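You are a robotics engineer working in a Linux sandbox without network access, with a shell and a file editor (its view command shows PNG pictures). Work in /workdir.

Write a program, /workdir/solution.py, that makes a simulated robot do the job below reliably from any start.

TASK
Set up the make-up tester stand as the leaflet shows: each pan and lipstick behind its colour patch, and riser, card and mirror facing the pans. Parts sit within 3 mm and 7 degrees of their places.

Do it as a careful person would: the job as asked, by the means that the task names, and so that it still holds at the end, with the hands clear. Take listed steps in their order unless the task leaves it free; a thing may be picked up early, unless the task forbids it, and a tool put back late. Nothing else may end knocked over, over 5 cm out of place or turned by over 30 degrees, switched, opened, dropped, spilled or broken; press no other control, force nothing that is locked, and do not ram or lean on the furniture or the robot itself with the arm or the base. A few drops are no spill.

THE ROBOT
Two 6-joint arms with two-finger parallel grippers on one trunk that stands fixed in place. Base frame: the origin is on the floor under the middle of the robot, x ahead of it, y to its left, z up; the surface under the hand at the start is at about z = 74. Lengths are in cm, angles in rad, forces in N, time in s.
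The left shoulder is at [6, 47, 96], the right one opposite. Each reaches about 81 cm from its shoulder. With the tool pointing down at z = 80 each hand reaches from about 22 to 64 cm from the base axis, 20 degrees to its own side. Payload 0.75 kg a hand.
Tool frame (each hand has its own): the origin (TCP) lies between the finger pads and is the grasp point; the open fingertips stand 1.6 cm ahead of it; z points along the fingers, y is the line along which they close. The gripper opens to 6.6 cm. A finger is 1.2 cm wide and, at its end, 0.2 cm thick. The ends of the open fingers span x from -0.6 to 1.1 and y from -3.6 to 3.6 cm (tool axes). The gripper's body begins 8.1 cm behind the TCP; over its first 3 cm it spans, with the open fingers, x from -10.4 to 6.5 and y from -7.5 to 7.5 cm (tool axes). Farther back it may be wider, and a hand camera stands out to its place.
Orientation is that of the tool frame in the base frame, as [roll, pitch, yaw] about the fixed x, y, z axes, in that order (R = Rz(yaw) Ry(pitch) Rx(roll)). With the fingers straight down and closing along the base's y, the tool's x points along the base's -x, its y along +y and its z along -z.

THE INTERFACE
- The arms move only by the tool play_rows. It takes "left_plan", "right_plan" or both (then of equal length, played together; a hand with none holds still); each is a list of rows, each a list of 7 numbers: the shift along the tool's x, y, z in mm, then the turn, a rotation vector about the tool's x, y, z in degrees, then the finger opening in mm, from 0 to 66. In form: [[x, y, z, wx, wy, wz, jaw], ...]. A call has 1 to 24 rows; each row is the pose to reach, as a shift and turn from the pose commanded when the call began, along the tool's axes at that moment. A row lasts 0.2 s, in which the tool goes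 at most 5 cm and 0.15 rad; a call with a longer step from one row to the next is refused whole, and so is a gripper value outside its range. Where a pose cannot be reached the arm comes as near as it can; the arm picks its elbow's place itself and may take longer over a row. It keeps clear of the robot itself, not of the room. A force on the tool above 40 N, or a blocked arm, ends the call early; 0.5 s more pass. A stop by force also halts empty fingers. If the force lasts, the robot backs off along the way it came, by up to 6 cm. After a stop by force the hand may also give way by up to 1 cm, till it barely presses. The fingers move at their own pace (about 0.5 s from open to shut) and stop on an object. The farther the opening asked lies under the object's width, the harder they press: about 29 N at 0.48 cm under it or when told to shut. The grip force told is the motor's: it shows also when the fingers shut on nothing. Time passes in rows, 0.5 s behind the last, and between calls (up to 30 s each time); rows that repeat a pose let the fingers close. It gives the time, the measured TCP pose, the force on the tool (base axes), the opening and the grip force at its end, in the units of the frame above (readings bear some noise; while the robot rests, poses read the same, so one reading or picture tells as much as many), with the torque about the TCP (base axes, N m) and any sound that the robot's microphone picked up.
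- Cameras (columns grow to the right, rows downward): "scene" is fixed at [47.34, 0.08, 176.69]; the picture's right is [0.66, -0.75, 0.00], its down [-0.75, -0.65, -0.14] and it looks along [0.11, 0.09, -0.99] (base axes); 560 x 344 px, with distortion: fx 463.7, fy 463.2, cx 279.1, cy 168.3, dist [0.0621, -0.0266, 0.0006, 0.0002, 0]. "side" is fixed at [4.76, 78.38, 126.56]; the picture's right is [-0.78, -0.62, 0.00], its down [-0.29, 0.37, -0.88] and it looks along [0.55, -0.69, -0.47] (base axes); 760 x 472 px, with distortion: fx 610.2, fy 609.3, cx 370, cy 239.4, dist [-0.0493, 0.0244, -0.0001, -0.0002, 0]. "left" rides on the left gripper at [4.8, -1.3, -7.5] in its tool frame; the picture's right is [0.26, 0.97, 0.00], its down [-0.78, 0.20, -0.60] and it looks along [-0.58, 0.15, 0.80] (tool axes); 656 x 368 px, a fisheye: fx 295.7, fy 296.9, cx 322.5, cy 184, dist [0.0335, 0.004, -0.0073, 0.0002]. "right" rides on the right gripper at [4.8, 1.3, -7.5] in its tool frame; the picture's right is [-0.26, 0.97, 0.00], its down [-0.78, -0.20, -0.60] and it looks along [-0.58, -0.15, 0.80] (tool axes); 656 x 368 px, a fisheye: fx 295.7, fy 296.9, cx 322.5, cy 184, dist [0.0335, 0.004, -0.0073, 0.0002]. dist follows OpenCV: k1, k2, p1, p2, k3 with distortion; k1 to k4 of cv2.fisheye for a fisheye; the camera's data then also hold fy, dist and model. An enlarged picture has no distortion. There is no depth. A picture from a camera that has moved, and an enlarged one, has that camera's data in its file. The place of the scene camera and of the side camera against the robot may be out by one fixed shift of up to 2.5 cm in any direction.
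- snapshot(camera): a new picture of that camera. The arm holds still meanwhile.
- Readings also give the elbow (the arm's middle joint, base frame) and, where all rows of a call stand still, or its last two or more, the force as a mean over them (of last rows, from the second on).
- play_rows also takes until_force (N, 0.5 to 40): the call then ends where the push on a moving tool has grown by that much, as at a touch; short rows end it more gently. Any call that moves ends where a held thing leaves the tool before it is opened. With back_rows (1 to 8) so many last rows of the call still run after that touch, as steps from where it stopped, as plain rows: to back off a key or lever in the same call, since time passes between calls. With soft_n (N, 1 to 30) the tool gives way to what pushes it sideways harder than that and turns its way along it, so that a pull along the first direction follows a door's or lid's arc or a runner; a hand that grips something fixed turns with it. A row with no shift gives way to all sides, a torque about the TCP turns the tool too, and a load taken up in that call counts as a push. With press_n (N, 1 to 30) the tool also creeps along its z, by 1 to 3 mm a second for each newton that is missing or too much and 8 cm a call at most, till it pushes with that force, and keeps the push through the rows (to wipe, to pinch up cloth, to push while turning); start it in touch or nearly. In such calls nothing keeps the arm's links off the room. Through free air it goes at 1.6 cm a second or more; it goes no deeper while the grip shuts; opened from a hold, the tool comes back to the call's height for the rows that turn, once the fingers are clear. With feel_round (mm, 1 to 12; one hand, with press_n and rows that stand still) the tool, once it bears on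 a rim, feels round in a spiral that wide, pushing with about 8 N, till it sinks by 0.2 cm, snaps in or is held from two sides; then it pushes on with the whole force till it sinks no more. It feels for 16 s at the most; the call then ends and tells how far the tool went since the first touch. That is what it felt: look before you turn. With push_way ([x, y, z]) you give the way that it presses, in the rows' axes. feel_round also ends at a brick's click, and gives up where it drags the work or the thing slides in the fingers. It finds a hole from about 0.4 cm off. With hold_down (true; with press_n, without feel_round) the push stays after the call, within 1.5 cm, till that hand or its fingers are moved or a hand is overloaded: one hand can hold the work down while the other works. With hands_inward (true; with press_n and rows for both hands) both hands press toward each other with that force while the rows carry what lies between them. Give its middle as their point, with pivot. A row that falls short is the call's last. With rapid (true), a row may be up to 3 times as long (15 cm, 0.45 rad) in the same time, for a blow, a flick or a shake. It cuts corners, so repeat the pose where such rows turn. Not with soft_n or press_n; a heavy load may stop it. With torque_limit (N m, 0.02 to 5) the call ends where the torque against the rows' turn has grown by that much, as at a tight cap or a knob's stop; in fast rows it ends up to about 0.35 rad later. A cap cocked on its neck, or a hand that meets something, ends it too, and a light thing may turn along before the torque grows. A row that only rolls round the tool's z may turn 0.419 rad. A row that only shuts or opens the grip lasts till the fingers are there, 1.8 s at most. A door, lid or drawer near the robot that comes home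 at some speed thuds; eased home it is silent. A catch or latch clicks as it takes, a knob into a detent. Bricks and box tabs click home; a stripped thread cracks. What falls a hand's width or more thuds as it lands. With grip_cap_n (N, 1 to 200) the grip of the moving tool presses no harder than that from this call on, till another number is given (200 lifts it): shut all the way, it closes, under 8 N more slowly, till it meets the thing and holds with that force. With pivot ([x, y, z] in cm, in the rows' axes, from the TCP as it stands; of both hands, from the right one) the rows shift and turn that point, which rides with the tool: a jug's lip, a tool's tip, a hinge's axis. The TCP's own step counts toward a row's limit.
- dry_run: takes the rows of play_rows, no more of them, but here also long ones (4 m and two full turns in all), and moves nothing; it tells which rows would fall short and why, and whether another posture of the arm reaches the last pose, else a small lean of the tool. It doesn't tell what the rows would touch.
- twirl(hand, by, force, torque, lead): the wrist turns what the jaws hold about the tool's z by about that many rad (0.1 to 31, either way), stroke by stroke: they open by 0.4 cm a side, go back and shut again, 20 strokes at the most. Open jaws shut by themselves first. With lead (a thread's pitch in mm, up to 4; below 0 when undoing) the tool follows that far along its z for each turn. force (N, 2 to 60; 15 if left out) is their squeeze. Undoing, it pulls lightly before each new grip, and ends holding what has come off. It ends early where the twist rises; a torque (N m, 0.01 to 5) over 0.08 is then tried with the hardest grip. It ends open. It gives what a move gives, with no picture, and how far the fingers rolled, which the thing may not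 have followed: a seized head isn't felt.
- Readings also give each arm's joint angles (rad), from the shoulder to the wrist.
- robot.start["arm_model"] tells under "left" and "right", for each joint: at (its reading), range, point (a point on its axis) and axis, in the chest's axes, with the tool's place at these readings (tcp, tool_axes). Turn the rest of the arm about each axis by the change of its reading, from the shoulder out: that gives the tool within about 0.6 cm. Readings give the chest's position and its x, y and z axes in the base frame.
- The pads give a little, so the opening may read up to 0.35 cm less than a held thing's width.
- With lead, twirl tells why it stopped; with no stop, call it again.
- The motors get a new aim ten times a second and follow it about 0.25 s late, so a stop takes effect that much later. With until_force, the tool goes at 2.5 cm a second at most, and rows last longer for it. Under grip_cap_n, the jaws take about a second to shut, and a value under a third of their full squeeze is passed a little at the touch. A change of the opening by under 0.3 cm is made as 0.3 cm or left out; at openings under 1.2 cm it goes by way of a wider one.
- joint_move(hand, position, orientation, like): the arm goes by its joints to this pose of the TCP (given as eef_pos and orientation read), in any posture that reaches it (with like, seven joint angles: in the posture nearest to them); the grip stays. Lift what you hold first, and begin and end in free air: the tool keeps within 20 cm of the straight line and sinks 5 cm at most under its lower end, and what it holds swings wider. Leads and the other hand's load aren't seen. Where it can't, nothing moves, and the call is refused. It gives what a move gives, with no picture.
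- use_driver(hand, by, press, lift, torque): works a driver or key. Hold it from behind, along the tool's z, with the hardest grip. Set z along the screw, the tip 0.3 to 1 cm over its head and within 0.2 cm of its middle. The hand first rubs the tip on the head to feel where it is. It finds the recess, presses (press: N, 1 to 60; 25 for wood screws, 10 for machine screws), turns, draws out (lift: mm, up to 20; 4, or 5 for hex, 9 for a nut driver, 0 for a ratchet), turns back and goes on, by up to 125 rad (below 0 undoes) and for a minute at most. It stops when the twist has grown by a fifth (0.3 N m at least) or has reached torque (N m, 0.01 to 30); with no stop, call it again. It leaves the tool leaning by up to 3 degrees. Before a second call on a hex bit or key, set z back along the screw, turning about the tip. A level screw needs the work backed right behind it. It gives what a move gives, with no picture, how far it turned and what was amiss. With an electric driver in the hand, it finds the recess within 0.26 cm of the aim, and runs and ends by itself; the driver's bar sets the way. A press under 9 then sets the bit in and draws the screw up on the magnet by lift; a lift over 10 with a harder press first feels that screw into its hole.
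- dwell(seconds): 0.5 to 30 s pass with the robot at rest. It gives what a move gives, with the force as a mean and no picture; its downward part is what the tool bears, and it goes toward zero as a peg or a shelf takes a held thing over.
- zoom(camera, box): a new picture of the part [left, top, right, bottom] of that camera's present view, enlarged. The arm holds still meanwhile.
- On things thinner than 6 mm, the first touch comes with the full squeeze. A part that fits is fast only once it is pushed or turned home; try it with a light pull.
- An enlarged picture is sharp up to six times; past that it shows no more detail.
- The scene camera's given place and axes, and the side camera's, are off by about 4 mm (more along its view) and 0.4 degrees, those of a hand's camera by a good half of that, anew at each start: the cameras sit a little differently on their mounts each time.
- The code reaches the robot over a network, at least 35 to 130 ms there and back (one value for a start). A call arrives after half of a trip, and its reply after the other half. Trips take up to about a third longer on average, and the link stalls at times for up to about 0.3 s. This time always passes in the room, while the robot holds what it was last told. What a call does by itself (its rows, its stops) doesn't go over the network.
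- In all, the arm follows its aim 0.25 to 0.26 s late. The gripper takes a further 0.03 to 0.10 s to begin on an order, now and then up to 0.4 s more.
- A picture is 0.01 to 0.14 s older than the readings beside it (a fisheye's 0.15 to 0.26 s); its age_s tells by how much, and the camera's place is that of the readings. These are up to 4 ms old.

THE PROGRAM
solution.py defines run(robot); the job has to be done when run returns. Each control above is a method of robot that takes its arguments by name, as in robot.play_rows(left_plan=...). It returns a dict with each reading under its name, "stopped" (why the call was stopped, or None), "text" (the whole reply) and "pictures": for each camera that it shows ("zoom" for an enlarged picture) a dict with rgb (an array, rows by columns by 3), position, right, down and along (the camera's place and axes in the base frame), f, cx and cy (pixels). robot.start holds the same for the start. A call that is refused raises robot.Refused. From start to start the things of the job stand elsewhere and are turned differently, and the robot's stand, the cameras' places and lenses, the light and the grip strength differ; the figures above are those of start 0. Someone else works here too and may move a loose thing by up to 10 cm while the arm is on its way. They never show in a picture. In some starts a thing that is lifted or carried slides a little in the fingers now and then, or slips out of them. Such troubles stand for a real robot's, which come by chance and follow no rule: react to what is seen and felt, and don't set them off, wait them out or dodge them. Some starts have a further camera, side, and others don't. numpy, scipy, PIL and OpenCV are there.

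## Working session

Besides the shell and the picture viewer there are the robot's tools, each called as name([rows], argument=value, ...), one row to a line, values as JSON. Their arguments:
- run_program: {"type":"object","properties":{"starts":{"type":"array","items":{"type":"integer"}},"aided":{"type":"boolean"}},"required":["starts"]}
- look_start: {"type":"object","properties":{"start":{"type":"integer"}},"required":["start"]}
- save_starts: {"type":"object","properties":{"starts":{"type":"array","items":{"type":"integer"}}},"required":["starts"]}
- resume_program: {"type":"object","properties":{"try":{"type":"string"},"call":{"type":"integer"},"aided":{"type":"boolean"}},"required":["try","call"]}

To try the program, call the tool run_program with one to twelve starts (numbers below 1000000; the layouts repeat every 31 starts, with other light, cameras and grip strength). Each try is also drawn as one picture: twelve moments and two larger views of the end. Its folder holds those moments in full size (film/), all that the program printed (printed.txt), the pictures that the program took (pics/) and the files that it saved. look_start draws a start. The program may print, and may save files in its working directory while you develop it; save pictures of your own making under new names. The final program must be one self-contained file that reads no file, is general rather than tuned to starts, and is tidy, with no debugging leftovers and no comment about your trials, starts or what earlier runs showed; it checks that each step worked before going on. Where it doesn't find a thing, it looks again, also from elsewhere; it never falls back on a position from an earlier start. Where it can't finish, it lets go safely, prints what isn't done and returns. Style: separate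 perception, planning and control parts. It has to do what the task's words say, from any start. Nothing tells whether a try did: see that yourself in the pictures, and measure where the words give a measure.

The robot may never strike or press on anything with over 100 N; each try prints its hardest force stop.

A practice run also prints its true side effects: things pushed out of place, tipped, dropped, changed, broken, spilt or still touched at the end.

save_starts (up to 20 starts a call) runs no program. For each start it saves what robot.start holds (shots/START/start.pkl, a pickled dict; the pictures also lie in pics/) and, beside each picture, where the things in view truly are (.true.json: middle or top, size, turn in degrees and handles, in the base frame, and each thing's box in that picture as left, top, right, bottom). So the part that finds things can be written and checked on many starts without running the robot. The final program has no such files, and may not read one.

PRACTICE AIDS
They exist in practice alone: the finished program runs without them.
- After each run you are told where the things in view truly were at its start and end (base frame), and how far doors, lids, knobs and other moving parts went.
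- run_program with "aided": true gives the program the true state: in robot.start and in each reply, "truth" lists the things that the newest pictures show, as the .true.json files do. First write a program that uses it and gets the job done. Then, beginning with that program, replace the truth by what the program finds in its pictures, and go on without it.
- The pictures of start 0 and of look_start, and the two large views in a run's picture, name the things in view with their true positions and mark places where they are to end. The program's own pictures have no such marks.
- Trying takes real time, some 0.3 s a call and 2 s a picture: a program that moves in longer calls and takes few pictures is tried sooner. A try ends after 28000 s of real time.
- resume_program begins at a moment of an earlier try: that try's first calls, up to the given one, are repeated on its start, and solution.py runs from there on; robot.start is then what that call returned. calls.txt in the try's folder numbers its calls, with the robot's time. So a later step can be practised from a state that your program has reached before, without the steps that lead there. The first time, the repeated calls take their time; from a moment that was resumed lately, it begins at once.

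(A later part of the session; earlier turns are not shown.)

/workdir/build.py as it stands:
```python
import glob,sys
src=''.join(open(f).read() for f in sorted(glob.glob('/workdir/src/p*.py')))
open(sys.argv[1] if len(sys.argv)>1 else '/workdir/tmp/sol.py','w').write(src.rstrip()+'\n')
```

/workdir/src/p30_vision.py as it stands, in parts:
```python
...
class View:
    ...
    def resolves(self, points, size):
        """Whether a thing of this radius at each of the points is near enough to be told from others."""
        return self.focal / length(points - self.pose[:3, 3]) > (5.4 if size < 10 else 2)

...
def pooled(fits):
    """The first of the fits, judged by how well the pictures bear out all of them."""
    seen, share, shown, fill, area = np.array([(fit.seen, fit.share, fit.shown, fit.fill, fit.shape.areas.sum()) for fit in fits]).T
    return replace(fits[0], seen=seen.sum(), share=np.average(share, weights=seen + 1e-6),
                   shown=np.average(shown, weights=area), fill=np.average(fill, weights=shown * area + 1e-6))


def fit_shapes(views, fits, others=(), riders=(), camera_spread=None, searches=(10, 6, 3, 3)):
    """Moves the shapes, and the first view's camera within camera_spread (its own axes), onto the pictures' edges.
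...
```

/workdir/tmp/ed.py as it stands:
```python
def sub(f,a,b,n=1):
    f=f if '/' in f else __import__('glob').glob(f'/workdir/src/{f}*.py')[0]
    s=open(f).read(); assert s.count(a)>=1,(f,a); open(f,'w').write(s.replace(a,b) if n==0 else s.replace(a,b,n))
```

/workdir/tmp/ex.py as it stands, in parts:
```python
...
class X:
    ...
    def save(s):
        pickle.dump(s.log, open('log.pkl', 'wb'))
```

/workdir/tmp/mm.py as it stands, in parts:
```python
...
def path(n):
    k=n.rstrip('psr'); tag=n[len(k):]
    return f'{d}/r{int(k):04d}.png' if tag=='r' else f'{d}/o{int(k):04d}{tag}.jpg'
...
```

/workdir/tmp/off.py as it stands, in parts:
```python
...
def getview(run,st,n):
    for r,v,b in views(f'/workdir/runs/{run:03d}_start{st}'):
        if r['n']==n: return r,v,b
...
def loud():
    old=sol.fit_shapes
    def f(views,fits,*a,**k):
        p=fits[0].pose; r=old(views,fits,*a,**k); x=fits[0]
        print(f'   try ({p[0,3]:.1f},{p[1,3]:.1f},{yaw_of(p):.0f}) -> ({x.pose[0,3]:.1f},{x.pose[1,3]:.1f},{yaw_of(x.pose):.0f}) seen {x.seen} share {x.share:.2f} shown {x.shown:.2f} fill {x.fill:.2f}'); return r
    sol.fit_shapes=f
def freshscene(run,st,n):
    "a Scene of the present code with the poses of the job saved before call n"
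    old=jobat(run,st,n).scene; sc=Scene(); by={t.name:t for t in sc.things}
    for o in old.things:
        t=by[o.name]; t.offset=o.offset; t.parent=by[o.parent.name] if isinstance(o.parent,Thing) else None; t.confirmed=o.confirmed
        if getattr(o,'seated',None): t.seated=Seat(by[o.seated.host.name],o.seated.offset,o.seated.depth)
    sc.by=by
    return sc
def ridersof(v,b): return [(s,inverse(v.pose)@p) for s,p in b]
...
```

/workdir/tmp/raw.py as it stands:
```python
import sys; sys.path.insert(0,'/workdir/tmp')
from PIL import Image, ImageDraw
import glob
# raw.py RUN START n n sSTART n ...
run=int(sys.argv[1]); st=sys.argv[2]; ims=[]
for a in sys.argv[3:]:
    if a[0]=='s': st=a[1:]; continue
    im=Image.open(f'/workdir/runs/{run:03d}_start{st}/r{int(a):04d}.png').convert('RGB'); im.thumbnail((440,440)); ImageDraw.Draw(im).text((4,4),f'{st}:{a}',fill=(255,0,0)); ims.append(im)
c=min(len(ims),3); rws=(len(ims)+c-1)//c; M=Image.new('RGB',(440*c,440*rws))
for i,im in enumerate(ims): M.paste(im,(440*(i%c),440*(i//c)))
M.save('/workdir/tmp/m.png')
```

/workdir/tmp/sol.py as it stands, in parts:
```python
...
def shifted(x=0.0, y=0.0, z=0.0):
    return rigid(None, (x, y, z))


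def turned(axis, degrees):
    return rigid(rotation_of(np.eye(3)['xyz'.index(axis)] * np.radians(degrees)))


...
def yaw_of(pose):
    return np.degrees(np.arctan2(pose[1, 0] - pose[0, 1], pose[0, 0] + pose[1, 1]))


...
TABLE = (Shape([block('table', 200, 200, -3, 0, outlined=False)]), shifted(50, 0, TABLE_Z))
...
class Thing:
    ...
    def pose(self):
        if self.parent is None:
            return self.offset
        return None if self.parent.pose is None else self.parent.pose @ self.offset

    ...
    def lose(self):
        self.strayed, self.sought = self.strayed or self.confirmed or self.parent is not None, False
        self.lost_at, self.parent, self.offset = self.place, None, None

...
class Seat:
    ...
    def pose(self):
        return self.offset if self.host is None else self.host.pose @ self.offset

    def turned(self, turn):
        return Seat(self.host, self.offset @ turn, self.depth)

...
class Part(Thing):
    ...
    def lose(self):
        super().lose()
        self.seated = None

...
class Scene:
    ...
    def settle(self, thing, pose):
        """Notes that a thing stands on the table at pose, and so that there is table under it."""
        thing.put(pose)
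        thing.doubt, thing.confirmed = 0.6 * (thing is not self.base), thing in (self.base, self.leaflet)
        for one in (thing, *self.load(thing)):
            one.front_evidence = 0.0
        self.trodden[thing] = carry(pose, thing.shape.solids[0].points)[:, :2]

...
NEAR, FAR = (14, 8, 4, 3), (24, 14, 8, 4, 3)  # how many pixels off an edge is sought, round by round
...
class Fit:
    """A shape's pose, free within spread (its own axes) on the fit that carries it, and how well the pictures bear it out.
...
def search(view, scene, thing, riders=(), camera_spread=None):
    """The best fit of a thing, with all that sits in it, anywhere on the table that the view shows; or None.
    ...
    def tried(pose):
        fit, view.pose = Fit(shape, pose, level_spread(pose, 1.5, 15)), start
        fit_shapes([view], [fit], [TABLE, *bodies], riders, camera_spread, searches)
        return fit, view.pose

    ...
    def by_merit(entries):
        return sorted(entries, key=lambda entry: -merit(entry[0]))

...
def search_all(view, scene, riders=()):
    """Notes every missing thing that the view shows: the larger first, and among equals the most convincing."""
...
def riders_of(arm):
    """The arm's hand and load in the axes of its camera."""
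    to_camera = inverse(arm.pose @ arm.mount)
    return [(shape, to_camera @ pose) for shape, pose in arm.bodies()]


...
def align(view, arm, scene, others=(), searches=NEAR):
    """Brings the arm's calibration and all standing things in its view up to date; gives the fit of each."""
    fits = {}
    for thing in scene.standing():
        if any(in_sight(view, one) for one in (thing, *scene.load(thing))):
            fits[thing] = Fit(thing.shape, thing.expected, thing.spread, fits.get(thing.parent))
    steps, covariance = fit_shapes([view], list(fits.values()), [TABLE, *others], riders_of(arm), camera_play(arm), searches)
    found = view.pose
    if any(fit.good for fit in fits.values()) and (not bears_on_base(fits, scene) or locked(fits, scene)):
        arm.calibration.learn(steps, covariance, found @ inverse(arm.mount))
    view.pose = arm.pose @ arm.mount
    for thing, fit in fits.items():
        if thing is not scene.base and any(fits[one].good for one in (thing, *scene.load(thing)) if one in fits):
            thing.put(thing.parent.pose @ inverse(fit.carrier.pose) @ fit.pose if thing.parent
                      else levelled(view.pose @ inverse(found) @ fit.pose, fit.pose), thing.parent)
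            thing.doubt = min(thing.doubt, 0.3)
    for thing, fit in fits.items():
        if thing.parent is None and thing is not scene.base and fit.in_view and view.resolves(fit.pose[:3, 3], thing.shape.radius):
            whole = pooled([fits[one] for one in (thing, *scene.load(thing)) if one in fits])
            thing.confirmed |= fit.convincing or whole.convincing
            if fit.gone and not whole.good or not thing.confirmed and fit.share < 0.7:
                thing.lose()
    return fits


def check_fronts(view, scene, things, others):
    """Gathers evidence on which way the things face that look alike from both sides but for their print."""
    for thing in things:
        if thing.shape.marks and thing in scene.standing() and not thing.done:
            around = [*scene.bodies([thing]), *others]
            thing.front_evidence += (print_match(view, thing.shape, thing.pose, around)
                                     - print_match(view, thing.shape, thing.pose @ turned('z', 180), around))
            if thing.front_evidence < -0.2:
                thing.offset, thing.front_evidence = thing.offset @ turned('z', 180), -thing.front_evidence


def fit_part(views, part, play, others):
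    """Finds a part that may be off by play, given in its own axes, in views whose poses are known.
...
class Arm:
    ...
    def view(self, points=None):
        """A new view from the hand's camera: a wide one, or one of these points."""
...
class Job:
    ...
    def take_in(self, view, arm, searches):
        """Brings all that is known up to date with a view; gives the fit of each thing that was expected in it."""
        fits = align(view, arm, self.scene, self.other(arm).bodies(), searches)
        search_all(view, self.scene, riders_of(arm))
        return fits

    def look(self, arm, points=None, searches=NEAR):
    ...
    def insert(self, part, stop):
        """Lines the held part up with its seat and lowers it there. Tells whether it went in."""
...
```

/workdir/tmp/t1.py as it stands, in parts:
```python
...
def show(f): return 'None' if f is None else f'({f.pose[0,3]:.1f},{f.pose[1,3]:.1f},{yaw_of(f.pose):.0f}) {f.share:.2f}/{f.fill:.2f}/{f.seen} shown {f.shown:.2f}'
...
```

```bash
cd /workdir && cat src/p50*.py
```

```text
# ---------------------------------------------------------------------------
# Planning
# ---------------------------------------------------------------------------

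STANDOFF, HOVER, RELEASE_ROOM = 6.0, 2.0, 0.7
MEETING_AT = (40, 0, 99)
BLOCKED = 100.0


def room_bodies(scene, without=()):
    """All that stands in the way. Parts at their places count as upright, since they give way within their play."""
    wall = [] if scene.leaflet.pose is None else [(WALL, scene.leaflet.pose)]
    return [TABLE, TRUNK, *wall, *((thing.shape, thing.seated.pose if thing.done else thing.pose) for thing in scene.standing(without))]


class Obstacles:
    """Bodies to keep clear of."""

    def __init__(self, bodies):
        self.bodies = bodies
        self.middles = np.array([carry(pose, shape.middle) for shape, pose in bodies])
        self.radii = np.array([shape.radius for shape, _ in bodies])

    def crowding(self, shape, pose, least, ample):
        """A cost for each body that comes nearer to the shape than ample; BLOCKED if nearer than least."""
        near = length(self.middles - carry(pose, shape.middle)) < self.radii + shape.radius + ample
        gaps = np.array([gap_between(shape, pose, *self.bodies[index], ample) for index in np.flatnonzero(near)])
        return (((ample - gaps) / (ample - least)) ** 2 + BLOCKED * (gaps < least)).sum()

    def hand_cost(self, arm, tool, opening, finger_room=(0.02, 0.7)):
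        return (self.crowding(finger_shape(round(opening, 1)), tool, *finger_room)
                + self.crowding(palm_shape(arm.chain.side), tool, 0.4, 2.5))

    def arm_cost(self, arm, joints, opening, finger_room=(0.02, 0.7)):
        forearm, tool = arm.calibration.frames(joints)
        return self.hand_cost(arm, tool, opening, finger_room) + self.crowding(FOREARM, forearm, 1, 3)


def strain(arm, tools):
    """A cost of coming near the joints' limits at these poses of the tool; BLOCKED if one is out of reach."""
    room = math.inf
    for tool in tools:
        room = min(room, arm.chain.room(arm.calibration.solve(tool)))
        if room < 0:
            return BLOCKED
    return 8 * max(0.35 - room, 0) ** 2


class Stop:
    """An arm picks a part up from a seat, or sets it down there."""

    def __init__(self, arm, grasp, seat, picking, obstacles):
        self.arm, self.grasp, self.seat, self.obstacles = arm, grasp, seat, obstacles
        self.opening = grasp.opening if picking else grasp.width + RELEASE_ROOM
        entry, holding = (seat.pose @ grasp.entry, seat.turned(grasp.tipping)) if picking else (seat.pose @ grasp.pose, seat)
        self.tools = [entry, holding.raised(seat.depth + HOVER) @ grasp.pose, entry @ shifted(z=-STANDOFF)]
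        self.strain = strain(arm, self.tools) + seat.slant / 4

    def cost(self):
        cost = self.strain
        for tool, opening, weight in zip(self.tools, (self.opening, self.grasp.width, self.opening), (1, 0.5, 0.5)):
            if cost < BLOCKED:
                crowding = self.obstacles.arm_cost(self.arm, self.arm.calibration.solve(tool), opening)
                cost += crowding if crowding >= BLOCKED else weight * crowding
        return cost


@dataclass
class Hold:
    """An arm holds the part already."""
    arm: object
    grasp: Grasp
    strain = cost = 0.0

    @classmethod
    def of(cls, arm):
        return cls(arm, Grasp(inverse(arm.load.offset), arm.grasp.width, 0))


def stops(hands, part, seat, picking, obstacles):
    """For each (arm, grasp) of hands that reaches the seat, its stops: one for each way in which the part may lie there."""
    seats = [seat.turned(turn) for turn in part.turns]
    if not picking:
        seats = [one.slanted(slant) for one in seats for slant in part.slants]
    every = {hand: [Stop(*hand, one, picking, obstacles) for one in seats] for hand in hands}
    return {hand: near for hand, options in every.items() if (near := [stop for stop in options if stop.strain < BLOCKED])}


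def cheapest(options, trials=60):
    """The cost and the steps of the cheapest of options, which lists (fixed cost, steps); BLOCKED and None if none is free."""
    best, best_cost = None, BLOCKED
    for bound, fixed, steps in sorted(((fixed + sum(step.strain for step in steps), fixed, steps)
                                       for fixed, steps in options), key=lambda entry: entry[0]):
        trials -= best is not None
        if bound >= best_cost or trials < 0:
            break
        cost = fixed
        for step in steps:
            cost += step.cost if cost < best_cost else 0
        if cost < best_cost:
            best, best_cost = steps, cost
    return best_cost, best


def direct_leg(picks, places, trials=60):
    """The best pick and place with the same arm and grasp."""
    return cheapest([(grasp.cost, (pick, place)) for arm, grasp in picks
                     for pick in picks[arm, grasp] for place in places.get((arm, grasp), ())], trials)


def free_stops(options, count=50):
    """The best free stop of each arm and grasp, for the cheapest of them."""
    best = (cheapest([(0, (stop,)) for stop in some], 2)[1] for some in options.values())
    return sorted((steps[0] for steps in best if steps), key=lambda stop: stop.cost + stop.grasp.cost)[:count]


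def free_spots(scene, obstacles, cost):
    """The places on the table with room for a part, the cheapest first."""
    table = ConvexHull(np.vstack(list(scene.trodden.values()))).equations
    spots = [spot for spot in np.mgrid[24:84:2.5, -36:60:2.5].reshape(2, -1).T if (table[:, :2] @ spot + table[:, 2]).max() < -1.5]
    return (spot for spot in sorted(spots, key=cost) if obstacles.crowding(SPOT, standing(*spot, 0), 0.1, 0.2) == 0)


def table_leg(scene, part, picks, places, obstacles):
    """The best pick and place that leave the part on the table where it can be taken straight to its place."""
    def remoteness(spot):
        return 0.1 * length(spot - part.pose[:2, 3]) + sum(
            min((max(length(spot - arm.chain.shoulder[:2]) - 50, 0) ** 2 / 20 for arm, _ in hands), default=0)
            for hands in (picks, places))

    best_cost, best = BLOCKED, None
    for count, spot in enumerate(itertools.islice(free_spots(scene, obstacles, remoteness), 80)):
        for yaw in range(count * 20 % 45, part.period, 45):
            seat = Seat(None, standing(*spot, yaw))
            if obstacles.crowding(part.shape, seat.raised(0.6), 0.3, 0.5) == 0:
                first, leg = direct_leg(picks, stops(picks, part, seat, False, obstacles), 5)
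                second = direct_leg(stops(places, part, seat, True, obstacles), places, 5)[0] if leg else 0
                if first + second < best_cost:
                    best_cost, best = first + second, leg
        if best_cost < 1.5 + 0.5 * count:
            break
    return best_cost, best


def return_leg(scene, arm):
    """The stop at which the arm can put its load back into the stand that it came from; or None."""
    part, hold = arm.load, Hold.of(arm)
    if part.stand is None or part.stand.host.pose is None:
        return None
    places = stops([(arm, hold.grasp)], part, part.stand, False, Obstacles(room_bodies(scene, [part])))
    steps = direct_leg({(arm, hold.grasp): [hold]}, places)[1]
    return steps and steps[1]


def shedding(scene, arm):
    """A pose of the tool in which its load, as it hangs now, just touches a free spot of the table; or None."""
    part, obstacles = arm.load, Obstacles(room_bodies(scene))
    x, y, _ = carry(part.pose, part.shape.middle)
    drop = TABLE_Z + 0.1 - carry(part.pose, part.shape.points)[:, 2].min()
    for spot in free_spots(scene, obstacles, lambda spot: length(spot - (x, y))):
        tool = shifted(*spot - (x, y), drop) @ arm.pose
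        if strain(arm, [tool, shifted(z=HOVER) @ tool]) + obstacles.hand_cost(arm, tool, arm.grasp.width + RELEASE_ROOM) \
                + obstacles.crowding(part.shape, tool @ part.offset, 0.05, 0.1) < BLOCKED:
            return tool
    return None


class Meeting:
    """The arm of one stop hands a part over to that of another, which takes it turned about its axis by turn."""
    strain = 0.0

    def __init__(self, give, take, turn, poses, strains):
        self.give, self.take, self.turn, self.poses, self.strains = give, take, turn, poses, strains
        self.pose = None

    def cost(self):
        give, take = self.give, self.take
        cost = 0
        for back, gape in ((0, 0), (0, 2), (STANDOFF / 2, 2)):
            for staying, moving, frame in ((give, take, self.turn), (take, give, inverse(self.turn))):
                hand = Obstacles([(shape, staying.grasp.pose)
                                  for shape in (finger_shape(round(staying.grasp.width, 1)), palm_shape(staying.arm.chain.side))])
                tool = frame @ moving.grasp.pose @ shifted(z=-back)
                cost += hand.hand_cost(moving.arm, tool, moving.grasp.width + gape, (0.5, 2.5))
                if cost >= BLOCKED:
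                    return cost
        costs = (self.strains(give.arm, give.grasp, 0) + self.strains(take.arm, take.grasp, round(yaw_of(self.turn)))
                 + [lean_of(pose) / 60 for pose in self.poses])
        self.pose = self.poses[np.argmin(costs)]
        return cost / 3 + costs.min()


def passing_leg(part, picks, places):
    """The best pick by one arm, place by the other and meeting of the two."""
    poses = [standing(*MEETING_AT[:2], yaw, MEETING_AT[2]) @ turned('x', nod) @ turned('y', sway) @ shifted(*-part.shape.middle)
             for yaw in range(0, 360, 30) for nod in (-35, 0, 35) for sway in (-35, 0, 35)]

    @functools.cache
    def strains(arm, grasp, yaw):
        tools = [pose @ turned('z', yaw) @ grasp.pose for pose in poses]
        return np.array([strain(arm, [tool, tool @ shifted(z=-STANDOFF - 2)]) + 0.1 * abs(arm.calibration.solve(tool)[3])
                         for tool in tools])

    return cheapest([(sum(stop.grasp.cost + stop.cost - stop.strain for stop in (give, take)),
                      (give, take, Meeting(give, take, turn, poses, strains)))
                     for give, take in itertools.product(free_stops(picks), free_stops(places))
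                     if give.arm is not take.arm for turn in part.turns[::2]], 150)


def plan(scene, part, arms):
    """The next steps for a part: a pick or a hold, a place, and maybe a meeting between them. None if there is no way."""
    obstacles = Obstacles(room_bodies(scene, [part, *scene.load(part)]))
    hands = [(arm, grasp) for arm in arms for grasp in part.grasps if (arm, grasp) not in part.failed]
    if part.parent in arms:
        hold = Hold.of(part.parent)
        picks = {(hold.arm, hold.grasp): [hold]}
        hands += list(picks) * ((hold.arm, hold.arm.grasp) not in part.failed)
    else:
        picks = stops(hands, part, part.seat, True, obstacles)
    cost, steps = direct_leg(picks, stops([hand for hand in hands if hand in picks], part, part.home, False, obstacles))
    if cost > 3.5:
        places = stops([(arm, grasp) for arm, grasp in hands if not grasp.lean], part, part.home, False, obstacles)
        other_cost, other = passing_leg(part, picks, places) if part.stand else table_leg(scene, part, picks, places, obstacles)
        if other_cost + 1.5 < cost:
            cost, steps = other_cost, other
    return cost, steps


def corner_first(stop):
    """How a card goes into its slot: the seat at which one corner dips in, well short of the slot's end,
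    and the poses by which the card is then slid to that end and levelled."""
    def way(side):
        tipped, end = turned_about((6 * side, 0, 0), 'y', 6 * side), seat.pose @ shifted(0.3 * side, 0, 0.35)
        return Seat(seat.host, seat.offset @ shifted(x=-side) @ tipped, seat.depth), [end @ tipped, end]

    def cost(side):
        tools = [way(side)[0].raised(height) @ grasp.pose for height in (0, HOVER)]
        return strain(stop.arm, tools) - 0.2 * side * carry(grasp.pose, FINGERTIP)[0]

    seat, grasp = stop.seat, stop.grasp
    return way(min((-1, 1), key=cost))


def route(arm, goal, obstacles):
    """Postures that lead from where the arm is to the joints goal, raised and drawn back as far as is needed."""
    def aside(joints, rise, back):
        tool = arm.calibration.frames(joints)[1]
        inward = unit((arm.chain.shoulder - tool[:3, 3]) * (1, 1, 0))
        return np.clip(arm.calibration.solve(shifted(*back * inward + (0, 0, rise)) @ tool), *arm.chain.limits.T)

    def cost_at(joints):
        cost = obstacles.arm_cost(arm, joints, arm.width if arm.load else max(arm.width, arm.jaw), (0.1, 1.5))
        if arm.load:
            cost += obstacles.crowding(arm.load.shape, arm.calibration.frames(joints)[1] @ arm.load.offset, 0.2, 1.8)
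        return cost

    best, best_cost = None, math.inf
    for rise, back in sorted(itertools.product((0, 3, 6, 10, 15, 21), (0, 5, 11)), key=sum):
        corners = [arm.joints, aside(arm.joints, rise, back), aside(goal, rise, back), goal] if rise + back else [arm.joints, goal]
        cost = 0.04 * (rise + back)
        for joints in (start + share * (end - start) for start, end in zip(corners, corners[1:])
                       for share in np.linspace(0, 1, int(arm.chain.travel(start, end) / 2.5) + 2)[1:]):
            cost += max(cost_at(joints) - 0.2, 0) if cost < best_cost else 0
        if cost < best_cost:
            best, best_cost = corners[1:], cost
    return best


def viewing(arm, target, distance, slant):
    """The tool's pose from which its camera sees the target, looking down at it by slant from the plumb line."""
    ahead = np.subtract(target, arm.chain.shoulder)
    sight = turned('z', math.degrees(math.atan2(ahead[1], ahead[0]))) @ turned('y', 180 - slant)
    return shifted(*target) @ sight @ shifted(z=-distance) @ turned('y', 12) @ shifted(*-arm.mount[:3, 3])


def watching(arm, eye, target):
    """The tool's pose with its camera at eye and the target in view."""
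    x, y, z = np.subtract(target, eye)
    sight = turned('z', math.degrees(math.atan2(y, x))) @ turned('y', math.degrees(math.atan2(math.hypot(x, y), z)))
    return shifted(*eye) @ sight @ turned('y', 15) @ shifted(*-arm.mount[:3, 3])


def fronting(arm, pose, obstacles):
    """A pose of the tool, well clear of all things, from which its camera has a full view of a card's face; or None."""
    sights = [carry(turned('z', 180 + aside * arm.chain.side) @ turned('y', -rise), (distance, 0, 0))
              for aside in range(10, 111, 10) for rise in (30, 40, 50) for distance in (28, 35, 42)]
    for sight in sorted(sights, key=lambda sight: length(sight) / 100 - abs(unit(sight) @ pose[:3, 1])):
        tool = watching(arm, pose[:3, 3] + sight, carry(pose, (0, 0, 3)))
        if tool[0, 3] > 24 and strain(arm, [tool]) < 0.5 \
                and obstacles.arm_cost(arm, arm.calibration.solve(tool), WIDEST, (5, 6)) < 0.1:
            return tool
    return None
```

```bash
cd /workdir && cat src/p60*.py src/p45*.py
```

```text
# ---------------------------------------------------------------------------
# Control
# ---------------------------------------------------------------------------

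WIDE_BOX = [100, 0, 550, 200]
STILL = 0.0005


class Trouble(Exception):
    """A step did not work out."""


def eased(count):
    share = np.arange(1, count + 1) / count
    return share - 0.6 * np.sin(2 * np.pi * share) / (2 * np.pi)


class Arm:
    """One arm with its hand and camera. aim is the posture whose pose was commanded last."""

    def __init__(self, robot, name):
        self.robot, self.name = robot, name
        self.chain = Chain(robot.start['arm_model'][name], robot.start['chest position'])
        self.read(robot.start)
        self.calibration, self.band = Calibration(self.chain, self.joints), DeadBand(self.chain)
        self.aim, self.ways, self.jaw = self.joints, np.zeros(6), WIDEST
        self.load, self.grasp, self.anchored = None, None, False
        self.mount = mount_from_fingers(self.zoom(WIDE_BOX), self.chain.tool(self.joints), round(self.width, 1))

    def read(self, reply):
        """Takes the joints from the readings, refined by the finer reading of the tool's place."""
        joints = np.array(reply[f'{self.name}_joint angles'])[JOINTS]
        slope = self.chain.jacobian(joints)[:3]
        miss = carry(inverse(self.chain.tool(joints)), reply[f'{self.name}_eef_pos'])
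        self.joints = joints + np.linalg.solve(slope.T @ slope + 400 * np.eye(6), slope.T @ miss)
        self.width = reply[f'{self.name}_gripper_width']

    @property
    def pose(self):
        return self.calibration.frames(self.joints)[1]

    def bodies(self, loaded=True):
        """The forearm, the hand and, if loaded, what it holds."""
        forearm, tool = self.calibration.frames(self.joints)
        fingers = finger_shape(round(self.grasp.width if self.load else self.width, 1))
        bodies = [(FOREARM, forearm), (palm_shape(self.chain.side), tool), (fingers, tool)]
        return [*bodies, (self.load.shape, self.load.pose)] if self.load and loaded else bodies

    def zoom(self, box):
        return self.robot.zoom(camera=self.name, box=box)['pictures']['zoom']

    def view(self, points=None):
        """A new view from the hand's camera: a wide one, or one of these points."""
        self.calibration.move_to(self.joints)
        camera = self.pose @ self.mount
        plain = self.robot.start['pictures'][self.name]
        view = View(self.zoom(WIDE_BOX if points is None else box_around(plain, carry(inverse(camera), points))))
        view.pose = camera
        return view

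    def play(self, aims, **options):
        """Commands these postures in turn."""
        postures, last = [], self.aim
        for aim in aims:
            step = six_of(inverse(self.chain.tool(last)) @ self.chain.tool(aim))
            postures += list(np.linspace(last, aim, int(max(length(step[:3]) / 4.3, length(step[3:]) / 0.13)) + 2)[1:])
            last = aim
        for first in range(0, len(postures), 24):
            batch, back = postures[first:first + 24], inverse(self.chain.tool(self.aim))
            steps = [six_of(back @ self.chain.tool(aim)) for aim in batch]
            rows = [np.r_[10 * step[:3], np.degrees(step[3:]), 10 * self.jaw].round(4).tolist() for step in steps]
            reply = self.robot.play_rows(**{f'{self.name}_plan': rows}, **options)
            self.read(reply)
            self.aim = batch[-1]
            if reply['stopped']:
                self.aim, self.ways = self.joints, np.zeros(6)
                self.band.blur(2)
            if self.load and self.jaw == 0 and self.width < 0.4 * self.grasp.width:
                part = self.load
                part.lose()
                self.let_go(self.grasp.opening)
                raise Trouble(f'the {part.name} slipped out of the fingers')
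            if reply['stopped']:
                raise Trouble(f"the {self.name} arm was stopped: {reply['stopped']}")

    def follow(self, path, trust=2.5):
        """Leads the joints along a path of postures and tells whether the tool ended within trust of its goal.

        Such a miss is put down to the joints, and learnt from; a greater one means that the hand bears on something.
        """
        start, last, ways, aims = self.joints, self.joints, np.zeros(6), []
        for posture in path:
            moving = np.abs(posture - last) > STILL
            ways = np.where(moving, np.sign(posture - last), ways)
            if not aims and (ways != self.ways).any():
                aims.append(last + self.band.lead(last, 0.9 * ways))
            last = np.where(moving, posture, last)
            aims.append(last + self.band.lead(last, ways))
        self.ways = ways
        self.band.blur(length(last - start))
        self.play(aims + aims[-1:])
        free = length((self.chain.tool(last) - self.chain.tool(self.joints))[:3, 3]) < trust
        if free:
            self.band.learn(self.joints, ways, last - self.joints)
        return free

    def sweep(self, corners):
        """Goes through these postures at an even pace, starting and ending gently."""
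        corners = np.array([self.joints, *corners])
        marks = np.cumsum([0, *(self.chain.travel(*pair) + 1e-3 for pair in zip(corners, corners[1:]))])
        at = marks[-1] * eased(int(marks[-1] / 2.5) + 3)
        self.follow(np.column_stack([np.interp(at, marks, column) for column in corners.T]))

    def glide(self, poses, pace=1.2, trust=2.0):
        """Takes the tool through these poses in straight lines, by about pace a row."""
        path = []
        for start, end in zip([self.pose, *poses], poses):
            step = six_of(inverse(start) @ end)
            count = int((length(step[:3]) + 12 * length(step[3:])) / pace) + 2
            path += [self.calibration.solve(between(start, end, share)) for share in eased(count)]
        return self.follow(path, trust)

    def straight(self, pose, pace=1.2, trust=2.0):
        return self.glide([pose], pace, trust)

    def home_in(self, pose, within, tries=3, trust=2.0):
        """Takes the tool to pose and corrects till the readings have it within this distance, on the level."""
        for _ in range(tries):
            if not self.straight(pose, trust=trust):
                raise Trouble(f'the {self.name} hand met something')
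            if length((carry(self.pose, FINGERTIP) - carry(pose, FINGERTIP)) * (1, 1, 0.4)) < within:
                break

    def set_jaw(self, opening, **options):
        self.jaw = min(opening, WIDEST)
        self.play([self.aim] * 3, **options)

    def let_go(self, opening, back=STANDOFF):
        """Opens the fingers and draws them back."""
        self.load = None
        self.set_jaw(opening)
        self.straight(self.pose @ shifted(z=-back))


class Calibration:
    """Where the tool truly is at given joint readings, as learnt from the hand's pictures.

    The state holds an offset for each joint, a shift of the whole arm, and a rest that holds near one posture only.
    """
    LASTING = np.r_[0.02, 0.012, 0.012, 0.045, 0.045, 0.045, 1.8, 1.8, 1.0]
    PASSING = np.repeat([0.13, 0.005], 3)

    def __init__(self, chain, joints):
        self.chain, self.posture = chain, joints
        self.state, self.covariance = np.zeros(15), np.diag(np.r_[self.LASTING, self.PASSING] ** 2)

    def frames(self, joints):
        forearm, tool = self.chain.frames(joints + self.state[:6])
        shift = shifted(*self.state[6:9])
        return shift @ forearm, shift @ tool @ twist(self.state[9:])

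    def solve(self, pose):
        return self.chain.solve(shifted(*-self.state[6:9]) @ pose @ inverse(twist(self.state[9:]))) - self.state[:6]

    def move_to(self, joints):
        """Forgets as much of the rest as no longer holds at these joints."""
        keep = 0.95 * math.exp(-length(joints - self.posture))
        fading = np.r_[np.ones(9), np.full(6, keep)]
        self.posture, self.state = joints, self.state * fading
        self.covariance *= np.outer(fading, fading)
        self.covariance[9:, 9:] += (1 - keep ** 2) * np.diag(self.PASSING ** 2)

    def distrust(self):
        self.covariance = self.covariance + np.diag(np.r_[0.3 * self.LASTING, 2 * self.PASSING] ** 2)

    def spread(self):
        """How far the tool may be off, in its own axes."""
        shift = np.vstack([self.frames(self.posture)[1][:3, :3].T, np.zeros((3, 3))])
        slopes = np.hstack([self.chain.jacobian(self.posture + self.state[:6]), shift, np.eye(6)])
        return slopes @ np.linalg.cholesky(self.covariance)

    def learn(self, steps, covariance, tool):
        """Takes in a fit that went by steps along the columns of spread() and found the tool there."""
        root = np.linalg.cholesky(self.covariance)
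        self.state, self.covariance = self.state + root @ steps, root @ covariance @ root.T
        self.state[9:] = 0
        self.state[9:] = six_of(inverse(self.frames(self.posture)[1]) @ tool)

    def learn_pose(self, tool):
        """Takes in a rough measurement of the tool's pose."""
        sizes = np.repeat([0.3, 0.01], 3)
        slopes, miss = self.spread() / sizes[:, None], six_of(inverse(self.frames(self.posture)[1]) @ tool) / sizes
        covariance = np.linalg.inv(slopes.T @ slopes + np.eye(15))
        self.learn(covariance @ slopes.T @ miss, covariance, tool)


class DeadBand:
    """How far the aim of each soft joint has to lead it: by a sag, and by a slack toward the way it goes."""
    SLACK = np.array([0.0022, 0.020, 0.0063, 0.0028, 0.0032, 0.0027])
    WANDER = np.array([0.0025, 0.008, 0.005, 0.004, 0.004, 0.004])
    TREMOR = np.repeat([0.04, 0.0022], 3)

    def __init__(self, chain):
        self.chain, self.sag, self.slack = chain, np.zeros(6), self.SLACK.copy()
        self.covariance = np.diag(np.r_[2 * self.WANDER, 0.2 * self.SLACK] ** 2)

    def lead(self, joints, ways):
        """The farther the links reach out, the more their weight bears on the shoulder and the elbow."""
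        upper = self.chain.upper * math.sin(joints[1] + self.chain.crook)
        fore = self.chain.forearm * math.sin(joints[1] + joints[2])
        weight = np.array([0, 7 + 0.48 * upper + 0.28 * fore, 0.48 * fore - 6, 0, 0, 0]) / 1000
        return self.sag - weight + ways * self.slack * (1, 0.62 + 0.009 * (upper + fore), 1, 1, 1, 1)

    def blur(self, travel):
        """Sag and slack change with the posture."""
        self.covariance += min(travel, 1.5) * np.diag(np.r_[self.WANDER, 0.08 * self.SLACK] ** 2)

    def learn(self, joints, ways, shortfall):
        """Takes in by how much the joints missed their goal."""
        moved = ways != 0
        slopes = np.hstack([np.eye(6), np.diag(ways)])[moved]
        tremor = np.linalg.solve(self.chain.jacobian(joints), np.diag(self.TREMOR))[moved]
        noise = tremor @ tremor.T + np.diag((0.0005 + 0.05 * self.SLACK[moved]) ** 2)
        gain = self.covariance @ slopes.T @ np.linalg.inv(slopes @ self.covariance @ slopes.T + noise)
        change = gain @ shortfall[moved]
        self.covariance -= gain @ slopes @ self.covariance
        self.sag, self.slack = self.sag + change[:6], np.clip(self.slack + change[6:], 0.4 * self.SLACK, 2 * self.SLACK)
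```

```bash
cd /workdir && python3 - <<'E'
import sys; sys.path.insert(0,'tmp')
from ed import sub
sub('p38','''    for thing, fit in fits.items():
        if thing.parent is None and thing is not scene.base and fit.in_view and view.resolves(fit.pose[:3, 3], thing.shape.radius):
            whole = pooled([fits[one] for one in (thing, *scene.load(thing)) if one in fits])
            thing.confirmed |= fit.convincing or whole.convincing
            if fit.gone and not whole.good or not thing.confirmed and fit.share < 0.7:
                thing.lose()
    return fits
''','''    return fits


def review(view, scene, fits, riders):
    """Gives up the loose things that the view does not bear out, and seeks anew those whose load it does not show."""
    for thing, fit in fits.items():
        if thing.parent is None and thing is not scene.base and view.resolves(fit.pose[:3, 3], thing.shape.radius):
            load = [fits[one] for one in scene.load(thing) if one in fits]
            whole = pooled([fit, *load])
            thing.confirmed |= fit.in_view and (fit.convincing or whole.convincing)
            if fit.in_view and (fit.gone and not whole.good or not thing.confirmed and fit.share < 0.7):
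                thing.lose()
            elif load and pooled(load).in_view and pooled(load).gone and (again := search(view, scene, thing, riders)):
                scene.settle(thing, again.pose)
''')
sub('p70','''        search_all(view, self.scene, riders_of(arm))
        return fits
''','''        review(view, self.scene, fits, riders_of(arm))
        search_all(view, self.scene, riders_of(arm))
        return fits
''')
E
python3 build.py; cat > tmp/t11.py <<'E'
import sys; sys.path.insert(0,'/workdir/tmp')
from off import *
for n in (18,197,203,363):
    sc=freshscene(24,74,18 if n==18 else 190); r,v,b=getview(24,74,n)
    fits={}
    for t in sc.things:
        if t.name in r['fits'] and t.pose is not None:
            fits[t]=Fit(t.shape,t.expected,t.spread,fits.get(t.parent))
    fit_shapes([v],list(fits.values()),[TABLE],ridersof(v,b),None,NEAR)
    h=sc.by['holder']; l=[fits[o] for o in sc.load(h) if o in fits]; p=pooled(l)
    t=time.time(); review(v,sc,fits,ridersof(v,b))
    print(n,f'load {p.seen} {p.share:.2f} {p.shown:.2f} {p.fill:.2f}',None if h.pose is None else (h.pose[:2,3].round(1),round(yaw_of(h.pose))),[x.name for x in sc.missing],f'{time.time()-t:.1f}s')
E
python3 tmp/t11.py
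```

```text
18 load 142.0 0.13 0.98 0.35 (array([ 51.1, -11.7]), 74) [] 2.8s
197 load 476.0 0.05 0.92 0.28 (array([ 50.6, -13.8]), -106) ['blue pan', 'rose lipstick'] 3.7s
203 load 510.0 0.06 0.95 0.28 (array([ 50.7, -13.7]), -106) ['blue pan', 'rose lipstick'] 3.7s
363 load 464.0 0.08 0.76 0.19 (array([ 50.5, -13.7]), -106) ['foot', 'blue pan'] 3.9s
```

```bash
cd /workdir && python3 tmp/raw.py 24 74 13 16 18
```

```text
(no output)
```

View /workdir/tmp/m.png

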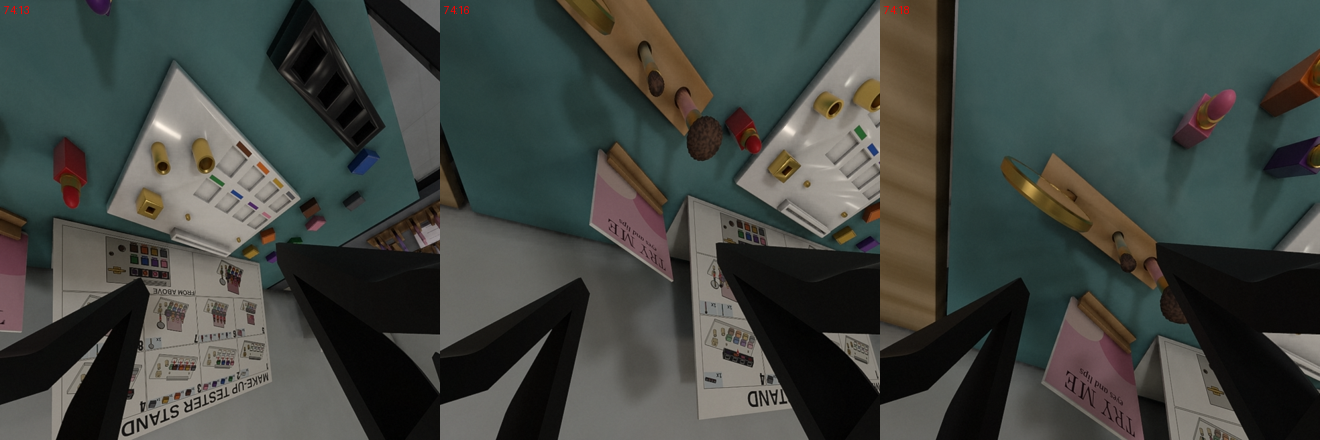

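```bash
cd /workdir && cat > tmp/t11.py <<'E'
import sys; sys.path.insert(0,'/workdir/tmp')
from off import *
loud()
for n in (16,18):
    sc=freshscene(24,74,18); r,v,b=getview(24,74,n); h=sc.by['holder']; h.lose(); h.strayed=False
    print(n); f=sol.search(v,sc,h,ridersof(v,b)); print(f and (f.pose[:2,3],yaw_of(f.pose),f.share,f.fill,f.shown))
E
python3 tmp/t11.py
```

```text
16
   try (52.0,-10.0,-105) -> (51.6,-10.0,-106) seen 315 share 0.32 shown 0.98 fill 0.63
   try (51.0,-12.0,-105) -> (51.0,-12.2,-106) seen 243 share 0.39 shown 0.79 fill 0.65
   try (53.0,-8.0,-112) -> (52.0,-8.6,-106) seen 340 share 0.25 shown 0.99 fill 0.55
   try (51.0,-14.0,75) -> (50.6,-13.8,74) seen 144 share 0.67 shown 0.69 fill 0.57
   try (61.0,-11.0,-128) -> (62.4,-10.9,-123) seen 347 share 0.04 shown 0.53 fill 0.40
   try (60.0,-13.0,-128) -> (61.0,-13.6,-122) seen 314 share 0.09 shown 0.58 fill 0.27
   try (53.0,-6.0,-105) -> (52.9,-5.7,-106) seen 331 share 0.19 shown 0.99 fill 0.46
   try (63.0,-7.0,-120) -> (64.8,-7.3,-119) seen 189 share 0.20 shown 0.31 fill 0.50
   try (49.3,-18.3,74) -> (49.3,-18.3,74) seen 80 share 0.60 shown 0.38 fill 0.71
   try (49.7,-16.8,74) -> (49.8,-16.4,74) seen 106 share 0.60 shown 0.43 fill 0.74
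   try (50.1,-15.3,74) -> (50.1,-15.2,74) seen 124 share 0.60 shown 0.61 fill 0.61
   try (51.0,-12.2,74) -> (51.1,-11.7,74) seen 175 share 0.51 shown 0.79 fill 0.56
   try (51.4,-10.7,74) -> (51.3,-11.0,74) seen 185 share 0.41 shown 0.93 fill 0.45
   try (51.8,-9.2,74) -> (51.6,-9.9,74) seen 210 share 0.34 shown 0.98 fill 0.39
   try (50.6,-13.8,74) -> (50.6,-13.7,74) seen 81 share 0.98 shown 0.47 fill 0.90
   try (49.8,-16.4,74) -> (49.8,-16.3,74) seen 56 share 0.84 shown 0.31 fill 0.96
(array([ 50.14, -15.22]), np.float64(74.13875323425847), np.float64(0.596774188735692), np.float64(0.6131233842405555), np.float64(0.6083333333333333))
18
   try (49.0,-32.0,172) -> (49.4,-32.0,-180) seen 254 share 0.25 shown 0.68 fill 0.64
   try (61.0,-10.0,-120) -> (62.9,-10.1,-118) seen 254 share 0.12 shown 0.52 fill 0.53
   try (60.0,-13.0,-128) -> (61.4,-12.9,-119) seen 263 share 0.17 shown 0.61 fill 0.35
   try (50.0,-18.0,-98) -> (49.5,-17.4,-106) seen 199 share 0.35 shown 1.00 fill 0.53
   try (52.0,-9.0,-105) -> (51.6,-10.0,-106) seen 203 share 0.34 shown 0.77 fill 0.69
   try (62.0,-32.0,172) -> (62.2,-31.9,-180) seen 300 share 0.19 shown 0.71 fill 0.65
   try (51.0,-13.0,75) -> (50.7,-13.2,74) seen 163 share 0.47 shown 0.93 fill 0.56
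   try (53.0,-32.0,172) -> (52.9,-32.0,-180) seen 291 share 0.22 shown 0.68 fill 0.62
   try (49.5,-17.7,74) -> (49.6,-17.2,74) seen 249 share 0.26 shown 1.00 fill 0.56
   try (49.9,-16.2,74) -> (49.8,-16.5,74) seen 223 share 0.31 shown 1.00 fill 0.56
   try (50.3,-14.7,74) -> (50.5,-14.1,74) seen 168 share 0.44 shown 0.98 fill 0.64
   try (51.2,-11.7,74) -> (51.1,-11.7,74) seen 160 share 0.57 shown 0.78 fill 0.62
   try (51.6,-10.2,74) -> (51.6,-10.2,74) seen 184 share 0.33 shown 0.68 fill 0.61
   try (52.0,-8.7,74) -> (52.1,-8.1,74) seen 168 share 0.37 shown 0.62 fill 0.70
   try (51.1,-11.7,74) -> (51.1,-11.8,74) seen 80 share 0.90 shown 0.63 fill 0.97
   try (50.7,-13.2,74) -> (50.6,-13.6,74) seen 90 share 0.84 shown 0.78 fill 0.93
(array([ 51.14, -11.7 ]), np.float64(74.43301398555057), np.float64(0.57499999640625), np.float64(0.6194048130765875), np.float64(0.7833333333333333))
```

```bash
cd /workdir && python3 - <<'E'
import sys; sys.path.insert(0,'tmp')
from ed import sub
sub('p35','''        found = by_merit([*found, *(tried(found[0][0].pose @ shifted(x=slide * shape.radius))
                                    for slide in (-0.45, -0.3, -0.15, 0.15, 0.3, 0.45))])
''','''        found = by_merit([*found, *(tried(found[0][0].pose @ shifted(x=slide * shape.radius) @ turned('z', yaw))
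                                    for slide in np.linspace(-0.45, 0.45, 7) for yaw in (0, 180))])
''')
E
python3 build.py; python3 tmp/t11.py | grep -v try; cat tmp/st2.py tmp/st3.py
```

```text
16
(array([ 50.56, -13.75]), np.float64(-105.86222070228622), np.float64(0.8237409953418562), np.float64(0.8643260456664951), np.float64(0.563016832277733))
18
(array([ 50.6 , -13.65]), np.float64(-105.57637422447945), np.float64(0.7229299270964341), np.float64(0.896338228784277), np.float64(0.7869422562516262))
# sequential offline replay of the survey's looks with a fake arm
from off import *
import multiprocessing as mp, types
class Cal:
    def __init__(s,a): s.a=a
    def spread(s): return spread(.15,.15,.15,.3,.3,.3)
    def learn(s,a,b,tool): s.a.pose=tool
class FA:
    def __init__(s,r,b):
        s.pose=r['tool']; s.mount=inverse(r['tool'])@r['cam']; s.calibration=Cal(s); s.b=[(sh,inverse(s.pose)@p) for sh,p in b]
    def bodies(s): return [(sh,s.pose@p) for sh,p in s.b]
def errors(S,i):
    T=truth(i); off=tpose(T['white tester base'])@inverse(S.base.pose); out=[]
    for t in S.things:
        if t.pose is None:
            if t.parent is None: out.append(f'{short(t.name)}:--')
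            continue
        p=off@t.pose
        if tname(t.name) in T:
            q=tpose(T[tname(t.name)]); e=length((p-q)[:2,3]); y=wrapped(yaw_of(p)-yaw_of(q),t.period)
            if e>0.5 or (abs(y)>8 and t.period>20): out.append(f'{short(t.name)}:{e:.1f}cm/{y:.0f}')
        elif t.name in('card','mirror'): out.append(f'[{t.name} {p[0,3]:.1f},{p[1,3]:.1f},{yaw_of(p):.0f} e{t.front_evidence:.1f}]')
        if t.name=='riser': out.append(f'riser e{t.front_evidence:.1f}')
    return ' '.join(out)
def one(d):
    i=int(d.split('start')[1]); old=pickle.load(open(d+'/survey.pkl','rb')).scene; out=[]
    S=Scene(); S.settle(S.base,old.base.pose); S.settle(S.leaflet,old.leaflet.pose)
    job=types.SimpleNamespace(scene=S,other=lambda a:types.SimpleNamespace(bodies=lambda:[]))
    for k,(r,v,b) in enumerate(views(d)):
        sol.Job.take_in(job,v,FA(r,b),(14,8,4,3))
        if k>=3: out.append(f"{i} {r['n']} "+errors(S,i))
        if k>=4 and not S.missing: break
    return '\n'.join(out)
if __name__=='__main__':
    print('\n'.join(mp.Pool(2).map(one,sorted(glob.glob('/workdir/runs/%03d_*'%int(sys.argv[1]))))))
# offline replay of the survey looks of a full run: st3.py RUN
from st2 import *
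def one(d):
    i=int(d.split('start')[1]); fs=sorted(glob.glob(d+'/job*.pkl'),key=lambda f:int(f.split('job')[-1][:-4]))
    if not fs: return ''
    old=pickle.load(open(fs[0],'rb')).scene; out=[]; last=int(fs[0].split('job')[-1][:-4]); t=time.time()
    S=Scene(); S.settle(S.base,old.base.pose); S.settle(S.leaflet,old.leaflet.pose)
    job=types.SimpleNamespace(scene=S,other=lambda a:types.SimpleNamespace(bodies=lambda:[]))
    for k,(r,v,b) in enumerate(views(d)):
        if r['n']>last: break
        sol.Job.take_in(job,v,FA(r,b),(14,8,4,3))
        if k>=1: out.append(f"{i} {r['n']} "+errors(S,i))
        if k>=3 and not S.missing: break
    return '\n'.join(out[:1]+out[-1:])+f' {time.time()-t:.0f}s'
if __name__=='__main__':
    print('\n'.join(mp.Pool(2).map(one,sorted(glob.glob('/workdir/runs/%03d_*'%int(sys.argv[1]))))))
```

```bash
cd /workdir && cat build.py; grep -n "print(" src/*.py; time python3 tmp/st3.py 20 2>&1 | cut -c1-220; python3 tmp/st3.py 24 2>&1 | cut -c1-220
```

```text
import glob,sys
src=''.join(open(f).read() for f in sorted(glob.glob('/workdir/src/p*.py')))
open(sys.argv[1] if len(sys.argv)>1 else '/workdir/tmp/sol.py','w').write(src.rstrip()+'\n')
src/p38_look.py:122:    print('   left', part.name, miss[:3, 3].round(2), np.degrees(vector_of(miss)).round(1), f'{free.share:.2f} {free.fill:.2f} / {seated.share:.2f} {seated.fill:.2f}')
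src/p70_job.py:203:            print('   miss', miss[:3, 3].round(2), np.degrees(vector_of(miss)).round(1))
src/p70_job.py:212:        print('   sunk', (inverse(seat.pose) @ poses[-1])[:3, 3].round(2), miss.round(2))
src/p70_job.py:274:        print('   seen', miss[:3, 3].round(2), np.degrees(vector_of(miss)).round(1))
src/p70_job.py:316:        print(part.name, 'cost', round(cost, 2), [(s.arm.name, round(180 - lean_of(s.grasp.pose)), s.grasp.lean) for s in steps[:2]], len(steps), steps[1].seat.slant)
src/p70_job.py:332:                print(f'Trouble: {trouble}.')
src/p70_job.py:358:        print(f'Stopped: {trouble}.')
src/p70_job.py:360:    print(f"Not in place: {', '.join(undone)}." if undone else 'All parts are in place.')
2 13 holder:-- purpleP:-- pinkP:-- riser:0.1cm/179 riser e0.0 [card 68.6,-15.8,-83 e0.0] purpleL:-- roseL:--
2 19 riser:0.1cm/180 riser e0.0 [card 68.5,-15.5,-80 e0.0] [mirror 49.3,-19.1,-93 e0.0] 32s
25 15 holder:-- foot:-- pinkP:-- riser:0.1cm/180 riser e0.0
25 21 riser:0.1cm/180 riser e0.0 [card 58.5,-18.0,-96 e0.0] [mirror 51.4,-19.6,-91 e0.0] 24s
3 13 holder:-- foot:-- greyP:-- riser:0.0cm/-180 riser e0.0 purpleL:--
3 39 riser:0.0cm/180 riser e0.0 [card 64.2,-16.2,-123 e0.0] [mirror 55.4,-18.4,-82 e0.0] 53s
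36 13 holder:-- foot:-- pinkP:-- greyP:-- riser:0.1cm/179 riser e0.0 purpleL:-- orangeL:-- roseL:--
36 21 riser:0.2cm/179 riser e0.0 [card 64.3,-9.2,-78 e0.0] [mirror 53.4,-11.8,-83 e0.0] 35s
39 13 holder:-- foot:-- greenP:-- purpleP:-- pinkP:-- riser e0.0 purpleL:--
39 21 riser e0.0 [card 70.3,-15.9,-100 e0.0] [mirror 57.4,-18.5,-97 e0.0] 32s

41 13 holder:-- foot:-- riser:0.2cm/180 riser e0.0 purpleL:--
41 19 riser:0.2cm/-180 riser e0.0 [card 63.8,-17.1,-81 e0.0] [mirror 53.3,-16.0,-92 e0.0] 26s
42 13 holder:-- foot:-- pinkP:0.1cm/-10 riser:0.1cm/180 riser e0.0
42 19 riser:0.2cm/180 riser e0.0 [card 63.0,-16.8,-66 e0.0] [mirror 50.7,-19.1,-108 e0.0] 28s
44 13 holder:-- foot:-- riser e0.0 purpleL:-- orangeL:-- roseL:--
44 19 riser e0.0 [card 59.1,-18.4,-71 e0.0] roseL:-- [mirror 49.1,-19.0,-92 e0.0] 31s
45 13 holder:-- foot:-- greenP:-- pinkP:57.4cm/-23 greyP:-- riser:0.1cm/-179 riser e0.0 purpleL:-- redL:--
45 24 riser:0.1cm/-179 riser e0.0 [card 61.9,-12.7,-120 e0.0] [mirror 53.6,-10.9,-76 e0.0] 28s
46 13 holder:-- foot:-- riser e0.0 purpleL:--
46 24 riser e0.0 [card 67.1,-17.6,-85 e0.0] [mirror 56.9,-15.0,-73 e0.0] 23s
47 13 holder:-- greyP:-- riser e0.0 [card 68.8,-16.9,-140 e0.0] purpleL:--
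47 19 foot:-- riser e0.0 [mirror 57.8,-20.4,-85 e0.0] 18s
63 13 holder:-- riser:0.0cm/179 riser e0.0 [card 69.9,-14.3,-124 e0.0] roseL:--
63 29 riser:0.1cm/179 riser e0.0 [card 69.7,-14.2,-123 e0.0] [mirror 56.8,-19.0,-82 e0.0] 25s
68 13 holder:-- foot:-- greyP:-- riser:0.1cm/-179 riser e0.0 orangeL:-- redL:--
68 20 riser:0.1cm/-179 riser e0.0 [card 66.0,-18.7,-103 e0.0] [mirror 58.0,-19.1,-93 e0.0] 30s
71 12 holder:-- foot:-- brownP:39.8cm/-17 greyP:-- riser e0.0 purpleL:-- orangeL:-- roseL:--
71 52 holder:-- brownP:39.7cm/-14 riser e0.0 [card 70.6,-13.9,-73 e0.0] 75s
74 13 holder:-- foot:-- riser e0.0 orangeL:-- roseL:--
74 18 riser e0.0 [card 62.9,-11.2,-116 e0.0] [mirror 49.6,-20.0,-106 e0.0] 25s
real	3m3.736s
user	5m34.457s
sys	0m0.953s
```

```bash
cd /workdir && grep "found" runs/024_start71/log.txt | cut -c1-330 | head -18; grep -c . runs/024_start71/log.txt; ls runs/024_start71/*.jpg | head -3; python3 - <<'E'
from PIL import Image
ims=[Image.open(f'/workdir/runs/024_start71/o{n:04d}s.jpg').resize((500,500)) for n in (12,15,17)]
M=Image.new('RGB',(1500,500)); [M.paste(im,(500*i,0)) for i,im in enumerate(ims)]; M.save('/workdir/tmp/m.png')
E
```

```text
  found 8 greenP(58.4,34.8,13) purpleP(61.5,45.4,4) brownP(57.1,-6.9,0) orangeP(52.7,31.3,63) goldP(64.0,31.9,6) 12.4s
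  found 12 blueP(41.1,34.6,-2) pinkP(41.4,40.8,26) riser(42.5,18.2,-72) redL(63.6,-5.1,-21) 7.0s
  found 15 greyP(52.8,47.6,85) 8.3s
  found 18 foot(71.9,-11.7,-74) purpleL(43.3,-11.6,36) orangeL(43.2,3.1,100) roseL(51.9,-9.5,92) 11.4s
  found 20  4.0s
  found 23  1.7s
  found 26  2.3s
  found 29  1.4s
  found 32  2.3s
  found 35  1.0s
  found 38  2.4s
  found 40  2.5s
  found 43  1.6s
  found 46  2.7s
  found 49  1.4s
  found 52 redL(63.6,-5.1,69) 2.2s
  found 55  5.5s
  found 58 slim brush(62.6,-10.4,-66) 5.9s
202
runs/024_start71/o0008s.jpg
runs/024_start71/o0012s.jpg
runs/024_start71/o0015s.jpgTraceback (most recent call last):
  File "<stdin>", line 2, in <module>
    fp = builtins.open(filename, "rb")
FileNotFoundError: [Errno 2] No such file or directory: '/workdir/runs/024_start71/o0017s.jpg'
```

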